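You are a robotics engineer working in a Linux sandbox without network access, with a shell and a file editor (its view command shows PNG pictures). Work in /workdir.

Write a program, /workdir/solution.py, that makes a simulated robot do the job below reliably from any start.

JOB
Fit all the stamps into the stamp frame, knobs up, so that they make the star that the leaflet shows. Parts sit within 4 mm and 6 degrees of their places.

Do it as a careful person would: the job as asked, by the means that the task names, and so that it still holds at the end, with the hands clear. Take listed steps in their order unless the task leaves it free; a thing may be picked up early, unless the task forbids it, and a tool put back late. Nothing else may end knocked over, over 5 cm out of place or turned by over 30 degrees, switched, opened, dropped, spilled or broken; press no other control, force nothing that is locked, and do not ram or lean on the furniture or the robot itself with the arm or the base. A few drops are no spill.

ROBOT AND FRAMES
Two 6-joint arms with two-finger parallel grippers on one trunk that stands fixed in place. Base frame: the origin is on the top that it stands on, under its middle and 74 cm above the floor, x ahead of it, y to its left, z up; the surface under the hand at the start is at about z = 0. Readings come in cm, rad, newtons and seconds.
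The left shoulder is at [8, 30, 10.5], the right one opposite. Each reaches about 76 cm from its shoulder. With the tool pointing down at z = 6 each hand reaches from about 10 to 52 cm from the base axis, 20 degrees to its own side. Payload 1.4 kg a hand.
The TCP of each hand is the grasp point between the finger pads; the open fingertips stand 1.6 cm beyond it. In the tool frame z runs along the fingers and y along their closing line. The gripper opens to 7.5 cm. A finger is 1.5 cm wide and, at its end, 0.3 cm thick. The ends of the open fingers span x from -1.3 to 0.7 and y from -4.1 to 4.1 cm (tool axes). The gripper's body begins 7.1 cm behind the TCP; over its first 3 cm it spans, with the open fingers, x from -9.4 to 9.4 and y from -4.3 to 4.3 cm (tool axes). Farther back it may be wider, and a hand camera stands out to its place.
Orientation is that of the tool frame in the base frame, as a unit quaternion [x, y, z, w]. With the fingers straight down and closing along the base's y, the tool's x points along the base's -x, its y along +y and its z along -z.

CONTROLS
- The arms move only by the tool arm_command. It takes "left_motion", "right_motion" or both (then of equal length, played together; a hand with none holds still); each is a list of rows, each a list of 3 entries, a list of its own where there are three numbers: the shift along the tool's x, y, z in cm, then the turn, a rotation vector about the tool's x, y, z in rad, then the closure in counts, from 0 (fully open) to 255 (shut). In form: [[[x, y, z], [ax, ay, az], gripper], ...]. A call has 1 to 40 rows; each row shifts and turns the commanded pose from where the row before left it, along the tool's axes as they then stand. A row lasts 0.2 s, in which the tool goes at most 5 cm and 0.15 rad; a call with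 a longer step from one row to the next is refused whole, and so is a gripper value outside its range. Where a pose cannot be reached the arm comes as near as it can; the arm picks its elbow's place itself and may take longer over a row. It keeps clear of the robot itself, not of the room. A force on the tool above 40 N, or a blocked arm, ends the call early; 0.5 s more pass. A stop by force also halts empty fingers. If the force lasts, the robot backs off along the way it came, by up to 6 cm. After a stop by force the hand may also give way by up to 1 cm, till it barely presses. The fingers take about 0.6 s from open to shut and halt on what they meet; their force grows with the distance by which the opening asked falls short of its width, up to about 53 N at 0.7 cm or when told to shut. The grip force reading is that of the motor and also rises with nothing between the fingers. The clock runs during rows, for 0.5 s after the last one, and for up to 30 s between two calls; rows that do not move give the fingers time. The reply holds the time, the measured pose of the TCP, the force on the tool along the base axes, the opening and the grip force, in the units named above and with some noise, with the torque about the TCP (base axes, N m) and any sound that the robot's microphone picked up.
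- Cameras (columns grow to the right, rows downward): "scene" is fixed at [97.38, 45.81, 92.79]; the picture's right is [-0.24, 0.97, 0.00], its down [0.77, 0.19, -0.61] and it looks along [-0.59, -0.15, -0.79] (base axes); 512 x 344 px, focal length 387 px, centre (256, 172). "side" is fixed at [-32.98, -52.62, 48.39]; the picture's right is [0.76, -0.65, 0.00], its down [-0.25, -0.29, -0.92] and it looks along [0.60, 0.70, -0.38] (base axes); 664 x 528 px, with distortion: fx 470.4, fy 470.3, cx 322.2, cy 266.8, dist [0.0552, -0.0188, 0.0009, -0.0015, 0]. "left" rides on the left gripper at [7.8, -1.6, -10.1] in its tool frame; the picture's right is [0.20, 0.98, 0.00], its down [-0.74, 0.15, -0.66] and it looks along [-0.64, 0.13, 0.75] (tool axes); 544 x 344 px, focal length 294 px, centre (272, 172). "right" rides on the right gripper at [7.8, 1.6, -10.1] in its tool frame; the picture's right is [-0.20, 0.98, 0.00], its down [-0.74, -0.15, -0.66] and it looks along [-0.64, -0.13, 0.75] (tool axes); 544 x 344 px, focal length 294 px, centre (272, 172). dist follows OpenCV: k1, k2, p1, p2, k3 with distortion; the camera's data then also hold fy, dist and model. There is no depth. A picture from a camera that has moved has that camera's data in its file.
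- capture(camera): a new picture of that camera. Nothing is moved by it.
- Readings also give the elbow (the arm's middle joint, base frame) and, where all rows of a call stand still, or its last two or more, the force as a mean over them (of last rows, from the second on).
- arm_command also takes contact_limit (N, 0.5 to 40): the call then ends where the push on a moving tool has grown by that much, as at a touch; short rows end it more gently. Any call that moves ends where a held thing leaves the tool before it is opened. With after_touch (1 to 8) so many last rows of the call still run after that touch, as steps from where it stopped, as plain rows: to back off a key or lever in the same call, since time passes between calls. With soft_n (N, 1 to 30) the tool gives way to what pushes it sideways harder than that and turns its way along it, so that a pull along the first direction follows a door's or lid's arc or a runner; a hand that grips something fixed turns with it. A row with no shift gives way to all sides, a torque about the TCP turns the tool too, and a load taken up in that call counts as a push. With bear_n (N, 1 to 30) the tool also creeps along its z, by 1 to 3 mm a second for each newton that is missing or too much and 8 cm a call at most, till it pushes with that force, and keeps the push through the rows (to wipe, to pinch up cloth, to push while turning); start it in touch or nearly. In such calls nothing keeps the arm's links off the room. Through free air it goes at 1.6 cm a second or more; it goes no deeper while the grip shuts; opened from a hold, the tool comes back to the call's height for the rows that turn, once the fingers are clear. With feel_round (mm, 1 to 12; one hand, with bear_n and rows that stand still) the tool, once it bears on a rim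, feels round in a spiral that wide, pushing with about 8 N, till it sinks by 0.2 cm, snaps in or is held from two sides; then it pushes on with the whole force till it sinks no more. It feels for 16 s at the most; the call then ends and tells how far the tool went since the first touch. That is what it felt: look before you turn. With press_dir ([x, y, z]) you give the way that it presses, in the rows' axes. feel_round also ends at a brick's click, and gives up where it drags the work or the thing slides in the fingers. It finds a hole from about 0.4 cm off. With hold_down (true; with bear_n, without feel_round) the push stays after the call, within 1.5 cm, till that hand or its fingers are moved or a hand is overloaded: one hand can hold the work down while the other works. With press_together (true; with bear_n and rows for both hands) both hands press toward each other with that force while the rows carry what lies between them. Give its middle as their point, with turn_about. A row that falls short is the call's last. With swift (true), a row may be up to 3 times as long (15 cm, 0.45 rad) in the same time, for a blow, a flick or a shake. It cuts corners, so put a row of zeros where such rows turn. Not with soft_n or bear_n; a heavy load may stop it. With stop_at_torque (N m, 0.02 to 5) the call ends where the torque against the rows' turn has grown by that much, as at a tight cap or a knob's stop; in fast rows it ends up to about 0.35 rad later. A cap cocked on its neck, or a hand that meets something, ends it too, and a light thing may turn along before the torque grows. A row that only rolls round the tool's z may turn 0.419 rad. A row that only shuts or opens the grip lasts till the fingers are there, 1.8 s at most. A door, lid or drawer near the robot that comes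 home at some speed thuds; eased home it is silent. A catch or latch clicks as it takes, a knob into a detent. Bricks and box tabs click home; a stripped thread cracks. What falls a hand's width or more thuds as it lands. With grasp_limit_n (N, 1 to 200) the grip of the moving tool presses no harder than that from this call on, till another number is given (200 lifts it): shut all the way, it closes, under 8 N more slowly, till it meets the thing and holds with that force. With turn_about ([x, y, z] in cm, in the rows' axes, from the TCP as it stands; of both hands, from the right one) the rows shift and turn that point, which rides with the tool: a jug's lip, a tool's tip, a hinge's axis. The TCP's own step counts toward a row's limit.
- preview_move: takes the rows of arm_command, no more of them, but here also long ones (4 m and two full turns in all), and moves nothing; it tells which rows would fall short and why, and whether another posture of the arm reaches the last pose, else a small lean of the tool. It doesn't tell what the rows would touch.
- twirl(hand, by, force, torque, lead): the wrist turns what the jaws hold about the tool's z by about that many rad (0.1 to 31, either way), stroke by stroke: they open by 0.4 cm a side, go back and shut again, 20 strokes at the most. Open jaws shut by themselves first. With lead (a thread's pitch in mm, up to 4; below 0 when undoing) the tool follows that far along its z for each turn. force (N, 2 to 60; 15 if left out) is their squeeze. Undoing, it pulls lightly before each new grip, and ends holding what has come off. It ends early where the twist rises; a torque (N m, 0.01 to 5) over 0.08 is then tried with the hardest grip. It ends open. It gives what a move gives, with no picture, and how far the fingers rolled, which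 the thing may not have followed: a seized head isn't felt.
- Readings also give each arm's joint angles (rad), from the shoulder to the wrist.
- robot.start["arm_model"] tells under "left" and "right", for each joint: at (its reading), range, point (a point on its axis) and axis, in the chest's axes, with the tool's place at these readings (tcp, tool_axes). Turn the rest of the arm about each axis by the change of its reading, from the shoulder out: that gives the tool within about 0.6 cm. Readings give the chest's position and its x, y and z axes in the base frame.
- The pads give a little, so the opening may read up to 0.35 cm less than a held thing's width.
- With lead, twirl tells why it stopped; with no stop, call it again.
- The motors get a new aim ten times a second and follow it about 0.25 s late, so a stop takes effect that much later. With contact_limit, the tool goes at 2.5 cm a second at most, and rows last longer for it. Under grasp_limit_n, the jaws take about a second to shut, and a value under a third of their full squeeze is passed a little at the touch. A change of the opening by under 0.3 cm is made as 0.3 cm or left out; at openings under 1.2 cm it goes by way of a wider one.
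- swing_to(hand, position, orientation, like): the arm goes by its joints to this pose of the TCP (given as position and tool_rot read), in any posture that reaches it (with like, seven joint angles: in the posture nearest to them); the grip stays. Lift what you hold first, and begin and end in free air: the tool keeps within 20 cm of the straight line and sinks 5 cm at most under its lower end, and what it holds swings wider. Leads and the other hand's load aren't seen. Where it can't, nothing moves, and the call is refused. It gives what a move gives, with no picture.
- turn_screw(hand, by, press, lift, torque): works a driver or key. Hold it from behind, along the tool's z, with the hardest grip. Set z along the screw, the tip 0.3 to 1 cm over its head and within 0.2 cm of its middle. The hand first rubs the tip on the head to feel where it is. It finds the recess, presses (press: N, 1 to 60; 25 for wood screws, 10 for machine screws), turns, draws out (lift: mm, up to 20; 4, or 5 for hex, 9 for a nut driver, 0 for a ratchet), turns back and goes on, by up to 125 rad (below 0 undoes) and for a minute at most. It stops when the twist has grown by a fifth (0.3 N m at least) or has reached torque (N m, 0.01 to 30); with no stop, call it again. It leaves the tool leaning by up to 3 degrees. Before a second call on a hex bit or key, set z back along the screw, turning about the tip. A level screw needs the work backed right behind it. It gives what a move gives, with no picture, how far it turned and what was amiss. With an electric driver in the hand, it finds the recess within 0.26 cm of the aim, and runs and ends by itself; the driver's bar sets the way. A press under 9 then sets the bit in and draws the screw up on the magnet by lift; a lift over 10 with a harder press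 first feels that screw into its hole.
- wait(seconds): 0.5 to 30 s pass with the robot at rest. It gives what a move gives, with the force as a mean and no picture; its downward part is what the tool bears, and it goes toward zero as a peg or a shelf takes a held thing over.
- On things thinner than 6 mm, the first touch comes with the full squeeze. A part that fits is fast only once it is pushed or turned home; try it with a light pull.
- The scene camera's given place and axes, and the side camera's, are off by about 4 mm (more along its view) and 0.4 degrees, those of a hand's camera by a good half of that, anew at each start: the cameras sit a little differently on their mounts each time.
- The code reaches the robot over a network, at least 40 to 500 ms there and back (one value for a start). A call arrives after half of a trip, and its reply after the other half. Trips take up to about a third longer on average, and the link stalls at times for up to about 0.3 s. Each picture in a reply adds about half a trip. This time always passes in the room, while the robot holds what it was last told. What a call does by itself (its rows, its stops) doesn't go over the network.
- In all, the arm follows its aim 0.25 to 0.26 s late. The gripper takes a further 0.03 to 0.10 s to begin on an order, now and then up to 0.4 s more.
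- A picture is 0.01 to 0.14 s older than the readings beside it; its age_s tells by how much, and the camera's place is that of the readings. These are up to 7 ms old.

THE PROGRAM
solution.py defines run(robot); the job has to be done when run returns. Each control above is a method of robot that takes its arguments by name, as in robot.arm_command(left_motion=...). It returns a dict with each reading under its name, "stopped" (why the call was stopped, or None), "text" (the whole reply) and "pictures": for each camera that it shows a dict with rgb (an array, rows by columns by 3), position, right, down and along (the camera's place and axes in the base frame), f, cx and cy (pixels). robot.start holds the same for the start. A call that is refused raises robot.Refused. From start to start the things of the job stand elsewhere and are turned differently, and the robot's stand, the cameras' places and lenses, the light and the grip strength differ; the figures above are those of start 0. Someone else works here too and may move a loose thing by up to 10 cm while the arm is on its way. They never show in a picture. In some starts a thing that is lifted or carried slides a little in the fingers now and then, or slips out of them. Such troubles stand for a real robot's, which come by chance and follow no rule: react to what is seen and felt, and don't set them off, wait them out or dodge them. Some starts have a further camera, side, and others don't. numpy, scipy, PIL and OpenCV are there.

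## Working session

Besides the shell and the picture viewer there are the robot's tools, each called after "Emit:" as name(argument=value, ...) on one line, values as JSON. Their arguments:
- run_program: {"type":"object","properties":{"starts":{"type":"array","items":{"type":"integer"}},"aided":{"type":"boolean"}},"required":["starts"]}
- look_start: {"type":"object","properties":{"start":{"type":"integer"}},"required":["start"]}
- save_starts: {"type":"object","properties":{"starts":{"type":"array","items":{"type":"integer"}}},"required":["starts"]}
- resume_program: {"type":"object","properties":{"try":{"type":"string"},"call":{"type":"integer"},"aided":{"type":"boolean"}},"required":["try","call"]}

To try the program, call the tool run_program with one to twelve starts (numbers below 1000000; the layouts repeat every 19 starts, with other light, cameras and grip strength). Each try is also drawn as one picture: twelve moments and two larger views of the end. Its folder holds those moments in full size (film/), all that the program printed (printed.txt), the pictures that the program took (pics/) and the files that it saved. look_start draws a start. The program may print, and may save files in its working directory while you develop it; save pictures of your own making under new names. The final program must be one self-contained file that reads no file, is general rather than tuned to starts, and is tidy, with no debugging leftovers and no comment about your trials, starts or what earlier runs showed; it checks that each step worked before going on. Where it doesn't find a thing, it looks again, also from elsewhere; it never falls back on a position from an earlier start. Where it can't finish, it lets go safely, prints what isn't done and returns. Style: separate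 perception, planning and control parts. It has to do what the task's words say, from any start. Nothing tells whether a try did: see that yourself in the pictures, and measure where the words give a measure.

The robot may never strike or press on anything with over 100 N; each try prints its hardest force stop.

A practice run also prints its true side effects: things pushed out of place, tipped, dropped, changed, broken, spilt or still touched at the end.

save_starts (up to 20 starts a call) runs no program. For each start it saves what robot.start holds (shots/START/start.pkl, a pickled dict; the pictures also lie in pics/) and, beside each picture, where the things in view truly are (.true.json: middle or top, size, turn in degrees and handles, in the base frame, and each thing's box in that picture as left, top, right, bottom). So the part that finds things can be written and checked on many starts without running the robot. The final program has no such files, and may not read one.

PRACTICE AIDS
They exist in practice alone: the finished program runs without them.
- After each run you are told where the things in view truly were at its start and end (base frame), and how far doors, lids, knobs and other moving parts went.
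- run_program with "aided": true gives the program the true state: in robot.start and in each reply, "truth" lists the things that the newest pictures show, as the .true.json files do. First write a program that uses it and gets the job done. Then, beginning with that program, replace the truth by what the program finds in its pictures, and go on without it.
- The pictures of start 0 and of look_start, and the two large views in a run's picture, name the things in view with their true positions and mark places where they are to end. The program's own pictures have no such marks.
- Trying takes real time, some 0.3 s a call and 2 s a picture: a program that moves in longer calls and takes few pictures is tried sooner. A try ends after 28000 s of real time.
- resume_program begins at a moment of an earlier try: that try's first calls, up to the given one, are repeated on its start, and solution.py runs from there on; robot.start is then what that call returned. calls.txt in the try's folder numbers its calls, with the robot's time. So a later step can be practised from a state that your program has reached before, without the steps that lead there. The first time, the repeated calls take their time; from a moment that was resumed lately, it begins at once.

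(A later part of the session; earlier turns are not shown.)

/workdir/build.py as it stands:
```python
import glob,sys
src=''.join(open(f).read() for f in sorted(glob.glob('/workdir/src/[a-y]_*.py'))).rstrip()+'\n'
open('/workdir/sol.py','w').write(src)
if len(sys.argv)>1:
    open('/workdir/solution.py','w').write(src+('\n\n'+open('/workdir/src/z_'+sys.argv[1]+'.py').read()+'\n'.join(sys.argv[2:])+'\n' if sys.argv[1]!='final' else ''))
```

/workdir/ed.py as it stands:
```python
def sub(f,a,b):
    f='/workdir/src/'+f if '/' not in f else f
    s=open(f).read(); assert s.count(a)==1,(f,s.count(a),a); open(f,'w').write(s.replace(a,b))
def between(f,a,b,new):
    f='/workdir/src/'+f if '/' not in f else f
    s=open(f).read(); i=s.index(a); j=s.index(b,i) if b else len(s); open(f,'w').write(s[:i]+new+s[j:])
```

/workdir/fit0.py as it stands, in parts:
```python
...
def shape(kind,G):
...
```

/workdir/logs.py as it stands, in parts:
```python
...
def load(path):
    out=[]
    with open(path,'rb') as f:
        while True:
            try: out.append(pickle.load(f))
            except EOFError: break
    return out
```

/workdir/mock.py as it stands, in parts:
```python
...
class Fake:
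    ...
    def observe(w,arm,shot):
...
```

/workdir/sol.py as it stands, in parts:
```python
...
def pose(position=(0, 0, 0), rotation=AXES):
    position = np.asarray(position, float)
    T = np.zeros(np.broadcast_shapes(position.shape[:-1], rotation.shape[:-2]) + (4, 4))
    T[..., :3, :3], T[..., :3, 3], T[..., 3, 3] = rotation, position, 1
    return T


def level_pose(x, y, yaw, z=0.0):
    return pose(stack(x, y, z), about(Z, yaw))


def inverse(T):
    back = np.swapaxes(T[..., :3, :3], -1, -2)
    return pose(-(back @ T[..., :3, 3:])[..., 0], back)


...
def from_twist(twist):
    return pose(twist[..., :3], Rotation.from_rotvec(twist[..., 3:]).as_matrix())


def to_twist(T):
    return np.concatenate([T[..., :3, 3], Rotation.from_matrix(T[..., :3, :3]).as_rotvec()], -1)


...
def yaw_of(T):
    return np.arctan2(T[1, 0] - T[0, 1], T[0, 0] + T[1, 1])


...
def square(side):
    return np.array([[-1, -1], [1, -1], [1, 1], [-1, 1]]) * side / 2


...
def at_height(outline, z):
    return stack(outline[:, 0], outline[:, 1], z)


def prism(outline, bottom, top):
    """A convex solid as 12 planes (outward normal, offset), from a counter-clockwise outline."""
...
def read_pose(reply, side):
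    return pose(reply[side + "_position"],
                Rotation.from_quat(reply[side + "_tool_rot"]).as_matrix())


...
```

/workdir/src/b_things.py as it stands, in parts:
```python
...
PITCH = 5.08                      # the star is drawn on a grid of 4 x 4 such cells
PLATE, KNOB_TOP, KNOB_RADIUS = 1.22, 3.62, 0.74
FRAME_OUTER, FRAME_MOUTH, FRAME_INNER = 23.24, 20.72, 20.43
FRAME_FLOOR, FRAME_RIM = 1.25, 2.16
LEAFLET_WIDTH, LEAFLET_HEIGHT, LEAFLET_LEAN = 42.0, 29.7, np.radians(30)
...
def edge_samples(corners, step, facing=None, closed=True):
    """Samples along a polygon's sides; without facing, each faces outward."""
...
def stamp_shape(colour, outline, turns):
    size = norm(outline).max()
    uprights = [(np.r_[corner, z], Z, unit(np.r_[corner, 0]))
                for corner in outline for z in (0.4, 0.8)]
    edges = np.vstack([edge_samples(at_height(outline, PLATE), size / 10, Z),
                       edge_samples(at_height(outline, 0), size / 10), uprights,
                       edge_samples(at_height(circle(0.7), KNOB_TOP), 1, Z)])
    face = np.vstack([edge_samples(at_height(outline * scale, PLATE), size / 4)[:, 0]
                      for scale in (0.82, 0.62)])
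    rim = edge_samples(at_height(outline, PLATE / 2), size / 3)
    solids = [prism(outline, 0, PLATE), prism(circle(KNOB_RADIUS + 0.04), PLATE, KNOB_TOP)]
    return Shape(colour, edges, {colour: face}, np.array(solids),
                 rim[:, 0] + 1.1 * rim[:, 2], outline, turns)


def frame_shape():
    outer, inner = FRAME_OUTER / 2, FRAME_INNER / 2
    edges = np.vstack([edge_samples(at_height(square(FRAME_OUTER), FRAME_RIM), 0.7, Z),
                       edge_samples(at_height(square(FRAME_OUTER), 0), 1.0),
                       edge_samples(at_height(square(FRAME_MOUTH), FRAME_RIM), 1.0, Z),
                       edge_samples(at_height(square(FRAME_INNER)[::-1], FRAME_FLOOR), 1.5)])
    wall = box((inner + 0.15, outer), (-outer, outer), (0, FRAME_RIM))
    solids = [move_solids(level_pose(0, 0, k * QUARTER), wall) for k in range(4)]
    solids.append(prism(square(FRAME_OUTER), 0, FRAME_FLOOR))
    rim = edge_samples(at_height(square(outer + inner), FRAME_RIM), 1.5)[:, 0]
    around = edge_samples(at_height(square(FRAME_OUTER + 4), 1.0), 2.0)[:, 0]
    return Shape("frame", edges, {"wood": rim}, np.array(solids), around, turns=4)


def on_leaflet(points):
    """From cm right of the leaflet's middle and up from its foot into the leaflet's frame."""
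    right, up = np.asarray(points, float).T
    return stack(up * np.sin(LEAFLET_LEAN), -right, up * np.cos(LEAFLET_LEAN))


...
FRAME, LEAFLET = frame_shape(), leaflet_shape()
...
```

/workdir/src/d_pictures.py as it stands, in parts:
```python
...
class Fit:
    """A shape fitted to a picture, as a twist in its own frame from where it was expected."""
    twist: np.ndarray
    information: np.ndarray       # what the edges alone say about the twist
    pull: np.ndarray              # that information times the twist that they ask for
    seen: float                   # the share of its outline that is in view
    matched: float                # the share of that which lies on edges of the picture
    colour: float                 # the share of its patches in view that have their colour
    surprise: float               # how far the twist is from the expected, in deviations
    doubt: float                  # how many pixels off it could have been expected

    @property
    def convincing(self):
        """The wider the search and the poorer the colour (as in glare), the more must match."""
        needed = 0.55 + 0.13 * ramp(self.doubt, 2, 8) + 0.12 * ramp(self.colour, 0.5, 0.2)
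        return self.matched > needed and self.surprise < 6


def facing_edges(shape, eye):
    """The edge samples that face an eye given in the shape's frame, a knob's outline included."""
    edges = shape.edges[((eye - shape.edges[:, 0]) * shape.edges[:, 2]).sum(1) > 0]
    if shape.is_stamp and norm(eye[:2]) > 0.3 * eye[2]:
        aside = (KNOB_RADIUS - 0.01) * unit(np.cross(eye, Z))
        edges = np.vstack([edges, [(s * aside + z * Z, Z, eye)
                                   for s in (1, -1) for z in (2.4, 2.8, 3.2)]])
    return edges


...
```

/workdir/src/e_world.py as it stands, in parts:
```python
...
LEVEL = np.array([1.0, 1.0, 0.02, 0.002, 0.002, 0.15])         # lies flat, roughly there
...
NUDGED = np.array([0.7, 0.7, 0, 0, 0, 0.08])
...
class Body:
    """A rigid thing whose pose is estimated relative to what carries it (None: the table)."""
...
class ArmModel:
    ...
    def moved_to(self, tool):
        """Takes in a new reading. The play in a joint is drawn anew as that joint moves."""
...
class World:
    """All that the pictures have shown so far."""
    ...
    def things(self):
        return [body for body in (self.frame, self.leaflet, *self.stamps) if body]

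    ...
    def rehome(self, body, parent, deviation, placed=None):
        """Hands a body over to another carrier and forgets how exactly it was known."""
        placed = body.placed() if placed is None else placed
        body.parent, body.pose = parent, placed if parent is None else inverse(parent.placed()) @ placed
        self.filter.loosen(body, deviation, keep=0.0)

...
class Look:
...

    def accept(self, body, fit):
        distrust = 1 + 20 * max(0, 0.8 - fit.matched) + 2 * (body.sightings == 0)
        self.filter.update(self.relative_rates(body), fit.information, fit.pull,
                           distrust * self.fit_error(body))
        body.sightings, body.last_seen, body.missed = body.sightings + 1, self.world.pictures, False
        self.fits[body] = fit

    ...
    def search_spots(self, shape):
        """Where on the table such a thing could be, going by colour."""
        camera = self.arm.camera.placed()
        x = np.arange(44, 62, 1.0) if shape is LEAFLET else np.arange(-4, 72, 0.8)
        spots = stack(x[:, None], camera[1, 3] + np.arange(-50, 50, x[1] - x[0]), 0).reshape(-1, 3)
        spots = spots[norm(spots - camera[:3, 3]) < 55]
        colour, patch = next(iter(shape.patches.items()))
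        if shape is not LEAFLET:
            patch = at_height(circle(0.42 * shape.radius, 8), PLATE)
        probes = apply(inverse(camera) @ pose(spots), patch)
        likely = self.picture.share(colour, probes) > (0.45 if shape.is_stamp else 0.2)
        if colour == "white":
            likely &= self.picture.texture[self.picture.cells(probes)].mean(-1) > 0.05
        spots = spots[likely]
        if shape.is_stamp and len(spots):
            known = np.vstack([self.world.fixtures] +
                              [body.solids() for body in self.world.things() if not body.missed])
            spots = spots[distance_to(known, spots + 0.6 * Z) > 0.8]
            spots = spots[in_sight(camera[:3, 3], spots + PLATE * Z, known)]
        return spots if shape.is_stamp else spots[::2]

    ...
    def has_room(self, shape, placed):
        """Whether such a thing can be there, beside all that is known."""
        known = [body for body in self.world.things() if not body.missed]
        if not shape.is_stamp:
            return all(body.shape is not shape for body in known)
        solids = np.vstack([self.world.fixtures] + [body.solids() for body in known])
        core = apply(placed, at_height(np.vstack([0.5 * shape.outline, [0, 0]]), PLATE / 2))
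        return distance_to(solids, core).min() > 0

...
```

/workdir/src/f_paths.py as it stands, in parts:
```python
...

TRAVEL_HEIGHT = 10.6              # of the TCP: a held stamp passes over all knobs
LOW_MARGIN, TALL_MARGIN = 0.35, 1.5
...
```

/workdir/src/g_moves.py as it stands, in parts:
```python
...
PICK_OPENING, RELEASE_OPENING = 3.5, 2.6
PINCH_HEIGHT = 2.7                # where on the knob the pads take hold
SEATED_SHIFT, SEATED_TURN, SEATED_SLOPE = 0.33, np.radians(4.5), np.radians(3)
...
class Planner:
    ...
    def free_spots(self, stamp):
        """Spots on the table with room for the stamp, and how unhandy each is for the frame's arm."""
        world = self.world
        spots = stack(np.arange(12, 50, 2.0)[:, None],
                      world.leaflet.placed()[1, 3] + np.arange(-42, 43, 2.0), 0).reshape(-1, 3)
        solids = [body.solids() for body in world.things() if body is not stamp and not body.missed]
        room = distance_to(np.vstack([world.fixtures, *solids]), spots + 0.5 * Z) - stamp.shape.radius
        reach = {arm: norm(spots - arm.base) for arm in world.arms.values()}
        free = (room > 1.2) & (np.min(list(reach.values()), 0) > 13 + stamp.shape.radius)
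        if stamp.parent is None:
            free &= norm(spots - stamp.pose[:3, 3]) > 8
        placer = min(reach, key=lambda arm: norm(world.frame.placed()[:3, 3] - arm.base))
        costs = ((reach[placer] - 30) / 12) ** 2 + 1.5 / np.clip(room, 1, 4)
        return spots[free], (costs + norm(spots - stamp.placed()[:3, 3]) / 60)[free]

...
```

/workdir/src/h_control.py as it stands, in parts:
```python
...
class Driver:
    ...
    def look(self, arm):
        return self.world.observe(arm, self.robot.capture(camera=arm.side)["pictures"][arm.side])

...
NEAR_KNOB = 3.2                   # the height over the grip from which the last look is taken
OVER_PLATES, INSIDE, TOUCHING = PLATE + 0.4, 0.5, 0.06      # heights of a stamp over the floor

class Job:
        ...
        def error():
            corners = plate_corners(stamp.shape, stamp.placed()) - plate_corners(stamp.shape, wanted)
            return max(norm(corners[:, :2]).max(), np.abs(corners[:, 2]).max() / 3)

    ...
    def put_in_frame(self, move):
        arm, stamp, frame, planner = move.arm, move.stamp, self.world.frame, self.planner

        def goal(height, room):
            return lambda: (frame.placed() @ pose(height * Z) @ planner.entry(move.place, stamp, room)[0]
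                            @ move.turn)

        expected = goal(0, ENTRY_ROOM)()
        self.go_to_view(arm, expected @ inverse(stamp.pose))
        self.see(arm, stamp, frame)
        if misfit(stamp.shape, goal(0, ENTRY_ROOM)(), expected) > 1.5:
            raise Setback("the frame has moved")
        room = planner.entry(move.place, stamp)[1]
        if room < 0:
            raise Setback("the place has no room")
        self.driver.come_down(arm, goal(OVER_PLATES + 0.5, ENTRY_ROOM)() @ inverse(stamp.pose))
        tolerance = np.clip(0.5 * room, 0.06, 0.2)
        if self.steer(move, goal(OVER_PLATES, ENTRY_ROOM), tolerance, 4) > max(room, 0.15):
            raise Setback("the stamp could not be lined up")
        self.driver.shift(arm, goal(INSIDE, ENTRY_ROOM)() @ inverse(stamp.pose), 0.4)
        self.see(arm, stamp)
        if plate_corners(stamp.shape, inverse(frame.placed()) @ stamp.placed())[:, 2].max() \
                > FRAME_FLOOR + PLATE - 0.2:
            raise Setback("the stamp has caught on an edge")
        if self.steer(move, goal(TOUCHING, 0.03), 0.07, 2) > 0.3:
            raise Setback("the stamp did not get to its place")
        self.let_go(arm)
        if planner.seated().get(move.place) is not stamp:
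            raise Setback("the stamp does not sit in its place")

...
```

View /workdir/v/a.png

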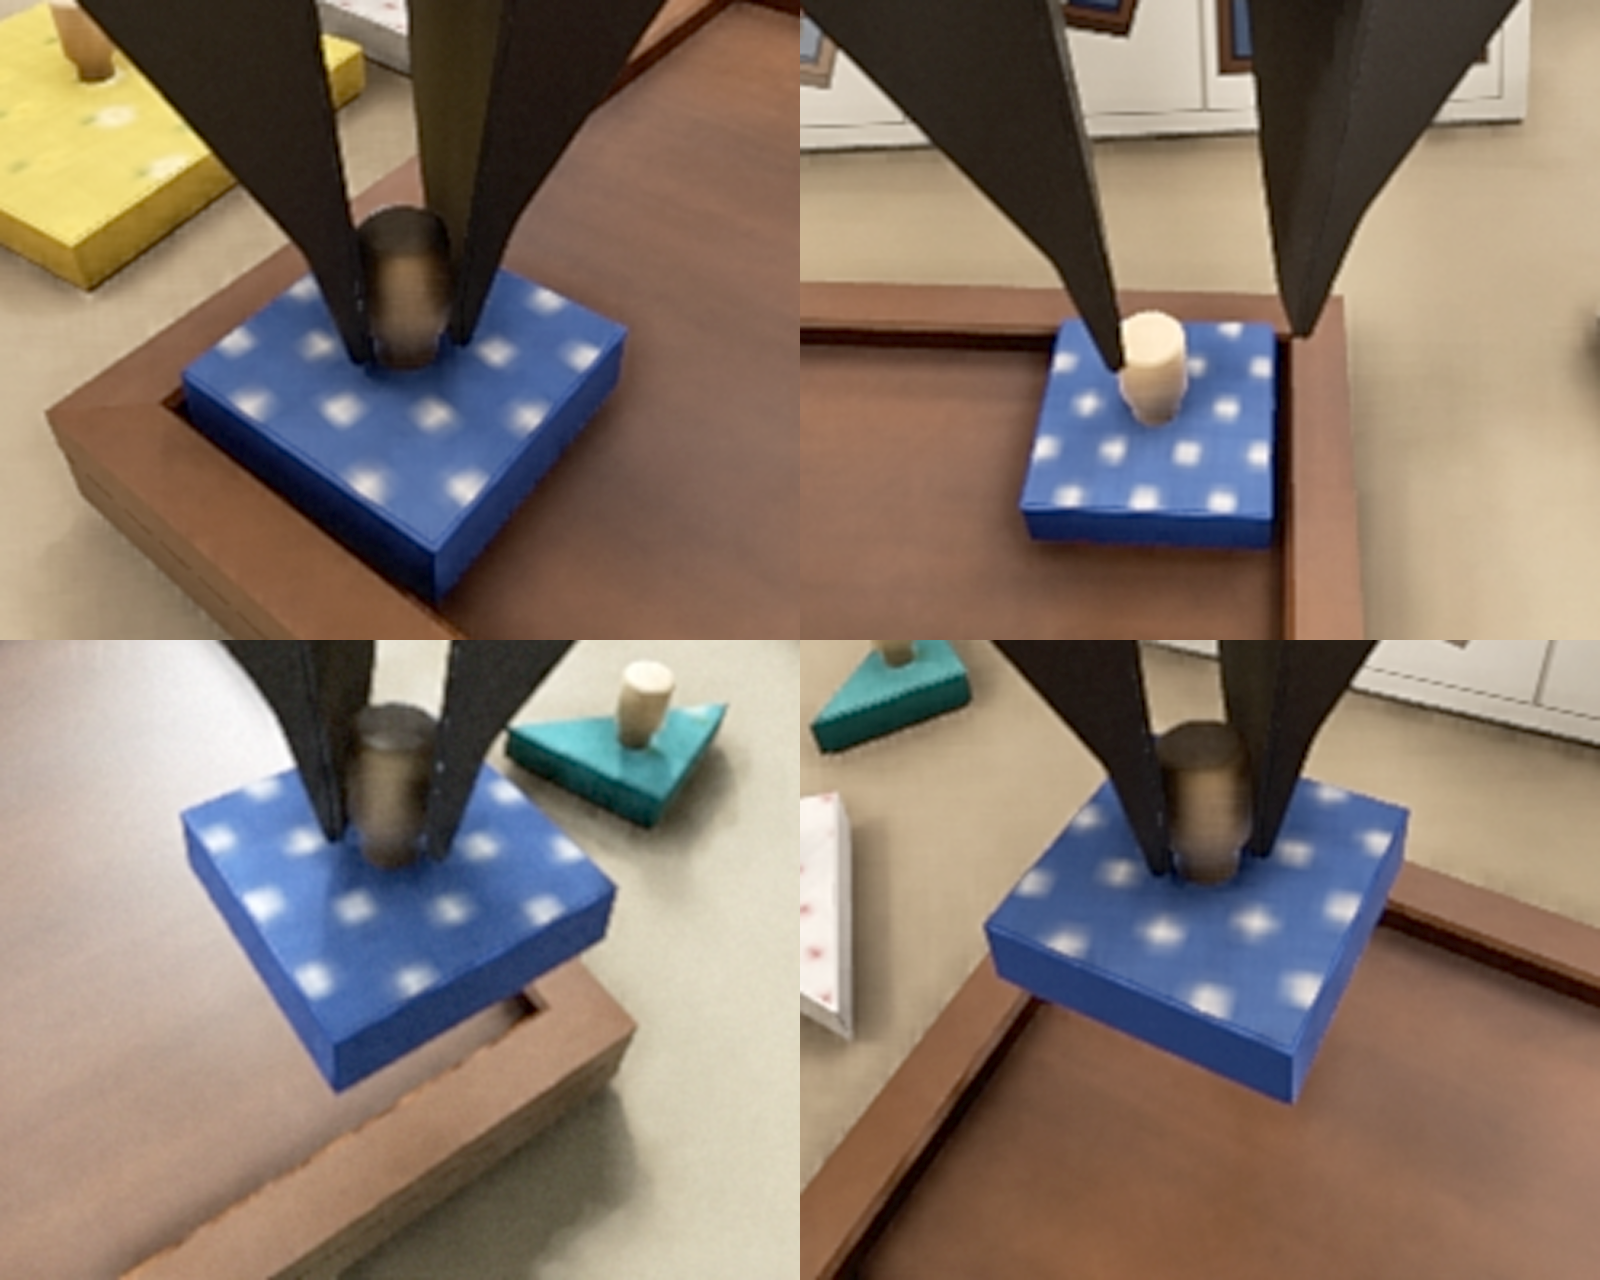

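```bash
cd /workdir && python - <<'E'
from ed import *
sub('b_things.py','''PLATE, KNOB_TOP, KNOB_RADIUS = 1.22, 3.62, 0.74''','''PAD, PLATE, KNOB_TOP = 0.38, 1.6, 4.0        # heights of a stamp's rubber pad, plate and knob
KNOB_RADIUS = 0.74''')
sub('b_things.py','FRAME_FLOOR, FRAME_RIM = 1.25, 2.16','FRAME_FOOT, FRAME_FLOOR, FRAME_RIM = 0.36, 1.6, 2.52')
sub('b_things.py','for z in (0.4, 0.8)]','for z in (0.8, 1.2)]')
sub('b_things.py','edge_samples(at_height(outline, 0), size / 10), uprights','edge_samples(at_height(outline, PAD), size / 10), uprights')
sub('b_things.py','at_height(outline, PLATE / 2), size / 3)','at_height(outline, (PAD + PLATE) / 2), size / 3)')
sub('b_things.py','solids = [prism(outline, 0, PLATE),','solids = [prism(outline, PAD, PLATE),')
sub('b_things.py','at_height(square(FRAME_OUTER), 0), 1.0)','at_height(square(FRAME_OUTER), FRAME_FOOT), 1.0)')
sub('b_things.py','(-outer, outer), (0, FRAME_RIM))','(-outer, outer), (FRAME_FOOT, FRAME_RIM))')
sub('b_things.py','prism(square(FRAME_OUTER), 0, FRAME_FLOOR)','prism(square(FRAME_OUTER), FRAME_FOOT, FRAME_FLOOR)')
sub('b_things.py','square(FRAME_OUTER + 4), 1.0)','square(FRAME_OUTER + 4), 1.4)')
sub('b_things.py','up * np.cos(LEAFLET_LEAN))','up * np.cos(LEAFLET_LEAN) + 0.3)')
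sub('d_pictures.py','(2.4, 2.8, 3.2)','(2.8, 3.2, 3.6)')
sub('e_world.py','spots + 0.6 * Z) > 0.8','spots + Z) > 0.8')
sub('e_world.py','[0, 0]]), PLATE / 2))','[0, 0]]), 1.0))')
sub('g_moves.py','PINCH_HEIGHT = 2.7 ','PINCH_HEIGHT = 3.05')
sub('g_moves.py','spots + 0.5 * Z) - stamp','spots + Z) - stamp')
sub('f_paths.py','TRAVEL_HEIGHT = 10.6 ','TRAVEL_HEIGHT = 11.2 ')
sub('h_control.py','PLATE + 0.4, 0.5, 0.06 ','PLATE + 0.35, 0.45, 0.12')
sub('h_control.py','> FRAME_FLOOR + PLATE - 0.2:','> FRAME_FLOOR + INSIDE + 0.4:')
sub('/workdir/mock.py','2.7*Z','3.05*Z')
sub('e_world.py','''    def accept(self, body, fit):
''','''    def realign(self, frame, fit):
        """The frame's edges run side by side, so its fit may be a rim's width off: tries that."""
        for _ in range(2):
            here = frame.pose @ from_twist(fit.twist)
            here = level_pose(*here[:2, 3], yaw_of(here))
            others = [Body(FRAME, None, here @ pose((FRAME_OUTER - FRAME_INNER) / 2 * way))
                      for way in (X, -X, Y, -Y)]
            trials = [(self.fit(other, NUDGED / 4), other) for other in others]
            better, other = max(trials, key=lambda trial: trial[0].matched if trial[0] else 0)
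            if not better or better.matched < fit.matched + 0.05:
                break
            self.world.rehome(frame, None, LEVEL / 3, other.pose)
            fit = self.fit(frame) or better
        return fit

    def accept(self, body, fit):
        if body.shape is FRAME and (fit.matched < 0.9 or body.sightings < 3):
            fit = self.realign(body, fit)
''')
E
python build.py dev MOST_STEPS=6 MOST_SETBACKS=3
cat > p2.py <<'E'
# replays a run's log through a fresh World up to the first grip; prints fits
import sys,time; from viz import *; from logs import load; from mont import montage
np.set_printoptions(precision=2,suppress=True,linewidth=200)
L=load(sys.argv[1]+'/log.pkl'); S=L[0][2]; w=World(S); end=int(sys.argv[2])
def obs(i,side,shot):
    t=time.time(); look=w.observe(w.arms[side],shot)
    f=look.fits.get(w.leaflet)
    print(i,side[0],f'{time.time()-t:.2f}s',len(w.stamps),' '.join(f'{k.shape.name[:2]}{"*" if k.sightings==1 else ""}{f.matched*100:.0f}' for k,f in look.fits.items()),'| missed',[k.shape.name for k in w.things() if k.missed],w.frame and w.frame.pose[:3,3], f and f.twist[:3])
for side in w.arms: obs(0,side,S['pictures'][side])
for i,(n,kw,r,dt,note) in enumerate(L[1:end],1):
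    if 't' in r:
        for side,arm in w.arms.items(): arm.opening=r[side+'_grip_width']; arm.moved_to(read_pose(r,side))
    if n=='capture' and kw['camera'] in w.arms: obs(i,kw['camera'],r['pictures'][kw['camera']])
for arm in w.arms.values(): print(np.degrees(arm.error[:6]),np.degrees(arm.error[12:18]),arm.error[18:21],np.degrees(arm.error[21:]),to_twist(inverse(arm.mount)@arm.camera.pose),arm.fingers.pose[:3,3])
E
export OMP_NUM_THREADS=1; python p2.py runs/006_start3 52
```

```text
0 l 1.06s 4 fi*94 bl*85 wh*92 re*82 te*81 | missed [] None None
0 r 1.00s 7 fi*87 bl*86 te*89 te*74 | missed [] None None
2 l 0.56s 7 te88 re90 bl87 | missed [] None None
4 l 0.87s 9 te81 bl87 te81 le*90 wh*93 re*69 | missed [] None [ 0.05  0.01 -0.04]
7 l 1.01s 12 wh81 te85 re93 te81 le81 bl*85 re*72 te*69 | missed [] None [-0.31  0.05 -0.33]
9 l 0.88s 14 wh87 bl86 le81 bl*78 re*77 | missed [] None [-0.18 -0.27 -0.49]
11 l 0.52s 14 bl81 te72 bl90 re77 re80 | missed [] None None
13 l 0.71s 14 re78 bl76 re88 te86 te83 bl84 | missed [] None None
15 l 0.53s 15 re84 le83 wh*92 | missed [] None [ 0.2  -0.17 -0.18]
17 l 0.48s 15 wh94 bl89 re79 le79 | missed [] None [ 0.12 -0.17 -0.17]
19 l 0.78s 17 re74 te80 le76 wh*76 ye*90 | missed [] None [-0.93  0.6   0.21]
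21 l 0.11s 17 ye73 wh78 wh93 bl89 re81 | missed [] None None
23 l 0.11s 17 re84 bl89 bl91 te87 | missed [] None None
25 l 0.14s 17 wh87 te88 bl90 bl86 | missed [] None None
28 r 0.09s 17 bl87 | missed [] None None
30 r 0.13s 17 re86 bl68 re80 te85 te83 wh87 | missed [] None None
32 r 0.34s 17 re92 re77 te80 te86 te88 wh84 bl82 bl75 fr*73 | missed [] [30.33 18.56 -0.  ] None
34 r 0.30s 17 fr84 te87 wh67 wh90 ye76 wh77 le77 | missed [] [30.17 20.01 -0.  ] [-0.04  0.61 -0.34]
37 l 0.10s 17 fi88 bl86 te78 bl87 re88 | missed [] [30.17 20.01 -0.  ] None
39 l 0.10s 17 fi93 bl84 bl91 te89 re70 | missed [] [30.17 20.01 -0.  ] None
43 l 0.32s 17 te88 re77 | missed ['blue'] [30.17 20.01 -0.  ] None
45 l 0.22s 17 fr79 te73 wh84 bl85 re63 re85 le76 | missed ['blue'] [30.18 19.98  0.  ] [ 0.05 -0.02 -0.1 ]
49 l 0.19s 17 fr81 te74 bl80 re70 re78 te55 le70 | missed ['blue'] [30.19 19.96  0.  ] [ 0.02  0.08 -0.06]
51 l 0.19s 17 fr77 te75 bl80 re71 re77 le70 | missed ['blue'] [30.19 19.96  0.  ] [ 0.1   0.17 -0.06]
[-1.33 -0.1   0.25  2.66 -2.7   3.84] [0.   0.34 1.07 0.47 0.01 0.  ] [ 0.9   0.21 -0.18] [ 0.29 -1.13  0.  ] [-0.2  -0.19 -0.15 -0.   -0.    0.  ] [ 0.02  0.   -0.03]
[-0.72  0.15  0.3   2.34 -0.48  1.71] [0.   0.34 0.38 0.13 0.01 0.  ] [ 1.3  -0.08 -0.29] [ 0.18 -1.01  0.  ] [-0.03 -0.31 -0.06 -0.   -0.   -0.  ] [-0.01  0.02 -0.02]
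```

```bash
cd /workdir && python - <<'E'
from ed import *
sub('e_world.py','''key=lambda trial: trial[0].matched if trial[0] else 0)
            if not better or better.matched < fit.matched + 0.05:''','''key=lambda trial: trial[0].merit if trial[0] else 0)
            if not better or better.merit < fit.merit + 0.05:''')
sub('d_pictures.py','''    @property
    def convincing(self):''','''    @property
    def merit(self):
        return self.matched + 0.4 * self.colour

    @property
    def convincing(self):''')
E
python build.py dev MOST_SETBACKS=8;export OMP_NUM_THREADS=1; python p2.py runs/006_start3 35 | tail -5
```

```text
30 r 0.12s 17 re86 bl68 re80 te85 te83 wh87 | missed [] None None
32 r 0.34s 17 re92 re77 te80 te86 te88 wh84 bl82 bl75 fr*73 | missed [] [30.33 18.56 -0.  ] None
34 r 0.22s 17 fr70 te87 wh66 wh90 ye68 wh76 le80 | missed [] [30.24 18.57 -0.01] [-0.35  0.64 -0.12]
[-1.27  0.09  0.01  3.01 -2.71  3.77] [0.   0.29 0.83 0.41 0.01 0.  ] [ 0.88  0.18 -0.37] [ 0.31 -1.11  0.  ] [-0.2  -0.15 -0.18 -0.   -0.    0.  ] [-0.01  0.01 -0.01]
[-0.7   0.07  0.34  2.29 -0.47  1.7 ] [0.   0.34 0.38 0.12 0.01 0.  ] [ 1.25 -0.16 -0.28] [ 0.13 -0.94  0.  ] [-0.05 -0.32 -0.06 -0.   -0.   -0.  ] [-0.    0.02 -0.02]
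```

Emit:
run_program(starts=[10,3], aided=true)

```text
start 10: the program ran to its end; ended at 847 s after 737 calls; force stops 0; side effects: none; picture: runs/007_start10/film.png
truly, at the start (base frame, cm): stamp frame middle [31.3, -19.6, 1.3], turned -90.0 degrees; small square stamp middle [20.0, -67.4, 2.0], turned 26.0 degrees; small square stamp middle [46.4, 31.3, 2.0], turned -173.0 degrees; small square stamp middle [38.9, -70.3, 2.0], turned 83.0 degrees; small square stamp middle [48.2, 16.2, 2.0], turned -77.0 degrees; large triangle stamp middle [37.7, -53.4, 2.0], turned -65.0 degrees; large triangle stamp middle [11.1, 5.9, 2.0], turned 50.0 degrees; large triangle stamp middle [39.2, -40.6, 2.0], turned 52.0 degrees; large triangle stamp middle [36.7, -0.5, 2.0], turned -92.0 degrees; small triangle stamp middle [28.6, -46.5, 2.0], turned -172.0 degrees; small triangle stamp middle [27.6, 15.7, 2.0], turned 41.0 degrees; small triangle stamp middle [17.0, -37.6, 2.0], turned -147.0 degrees; small triangle stamp middle [38.7, 11.7, 2.0], turned -130.0 degrees; small triangle stamp middle [52.1, -47.0, 2.0], turned -60.0 degrees; small triangle stamp middle [11.4, -51.9, 2.0], turned -179.0 degrees; small triangle stamp middle [44.3, 2.7, 2.0], turned 57.0 degrees
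truly, at the end (base frame, cm): stamp frame middle [31.3, -19.6, 1.3], turned -90.0 degrees; small square stamp middle [23.6, -11.9, 3.6], turned 90.0 degrees; small square stamp middle [39.0, -27.2, 3.6], turned 90.0 degrees; small square stamp middle [39.0, -11.9, 3.6], turned 180.0 degrees; small square stamp middle [23.7, -27.3, 3.6], turned -180.0 degrees; large triangle stamp middle [31.3, -27.3, 3.6], turned 0.0 degrees; large triangle stamp middle [31.3, -11.9, 3.6], turned 180.0 degrees; large triangle stamp middle [39.0, -19.6, 3.6], turned 90.0 degrees; large triangle stamp middle [23.6, -19.9, 3.6], turned -90.0 degrees; small triangle stamp middle [28.8, -27.2, 3.6], turned -89.0 degrees; small triangle stamp middle [39.0, -22.1, 3.6], turned 0.0 degrees; small triangle stamp middle [33.9, -11.8, 3.6], turned 89.0 degrees; small triangle stamp middle [23.6, -16.9, 3.6], turned -180.0 degrees; small triangle stamp middle [28.8, -11.9, 3.6], turned 0.0 degrees; small triangle stamp middle [39.0, -17.0, 3.6], turned -90.0 degrees; small triangle stamp middle [23.6, -22.3, 3.6], turned 90.0 degrees
Setback: the stamp lies differently than planned
Setback: the stamp did not get to its place
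Setback: the stamp did not get to its place
All stamps sit in their places.

start 3: the program ran to its end; ended at 480 s after 448 calls; force stops 1, the hardest at 40 N; side effects: qs corner3 is still touched; picture: runs/007_start3/film.png
truly, at the start (base frame, cm): stamp frame middle [30.8, 20.0, 1.3], turned -89.0 degrees; small square stamp middle [27.9, -11.2, 2.0], turned 167.0 degrees; small square stamp middle [50.2, 61.8, 2.0], turned 158.0 degrees; small square stamp middle [57.0, -10.0, 2.0], turned 28.0 degrees; small square stamp middle [40.6, 52.2, 2.0], turned 162.0 degrees; large triangle stamp middle [10.4, 4.3, 2.0], turned 111.0 degrees; large triangle stamp middle [38.5, 40.5, 2.0], turned -99.0 degrees; large triangle stamp middle [44.0, -0.5, 2.0], turned 82.0 degrees; large triangle stamp middle [11.0, 51.0, 2.0], turned 70.0 degrees; small triangle stamp middle [37.2, -21.2, 2.0], turned -149.0 degrees; small triangle stamp middle [21.1, 63.3, 2.0], turned 97.0 degrees; small triangle stamp middle [25.0, -21.4, 2.0], turned 140.0 degrees; small triangle stamp middle [54.4, 51.8, 2.0], turned 175.0 degrees; small triangle stamp middle [41.8, -12.6, 2.0], turned 26.0 degrees; small triangle stamp middle [47.4, -26.3, 2.0], turned -61.0 degrees; small triangle stamp middle [37.4, 62.7, 2.0], turned 138.0 degrees
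truly, at the end (base frame, cm): stamp frame middle [30.7, 20.0, 1.3], turned -89.0 degrees; small square stamp middle [38.6, 12.5, 3.6], turned -178.0 degrees; small square stamp middle [38.3, 27.8, 3.6], turned 91.0 degrees; small square stamp middle [23.0, 27.5, 3.6], turned -179.0 degrees; small square stamp middle [13.3, 44.6, 11.2], turned -168.0 degrees; large triangle stamp middle [15.8, 0.8, 2.0], turned 139.0 degrees; large triangle stamp middle [30.7, 27.7, 3.6], turned -179.0 degrees; large triangle stamp middle [22.7, 52.5, 2.0], turned 160.0 degrees; large triangle stamp middle [36.1, 43.5, 2.0], turned 60.0 degrees; small triangle stamp middle [37.2, -21.2, 2.0], turned -149.0 degrees; small triangle stamp middle [21.1, 63.3, 2.0], turned 97.0 degrees; small triangle stamp middle [25.0, -21.4, 2.0], turned 140.0 degrees; small triangle stamp middle [54.4, 51.8, 2.0], turned 175.0 degrees; small triangle stamp middle [41.8, -12.6, 2.0], turned 26.0 degrees; small triangle stamp middle [48.1, -33.7, 2.0], turned -62.0 degrees; small triangle stamp middle [37.4, 62.7, 2.0], turned 138.0 degrees
Setback: the stamp has caught on an edge
Setback: the stamp has caught on an edge
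Setback: the stamp has caught on an edge
Setback: the stamp has caught on an edge
Setback: the stamp has caught on an edge
Setback: the stamp did not get to its place
Setback: stopped in row 1 (left hand): the force on the tool passed its limit at 40 N (the readings are from after the stop); the commanded pose is now the measured one
Setback: the frame has moved
Setback: the frame has moved
Not in place: blue, blue, white, white, white, red, red, red, red, teal, teal, teal, teal, yellow
```

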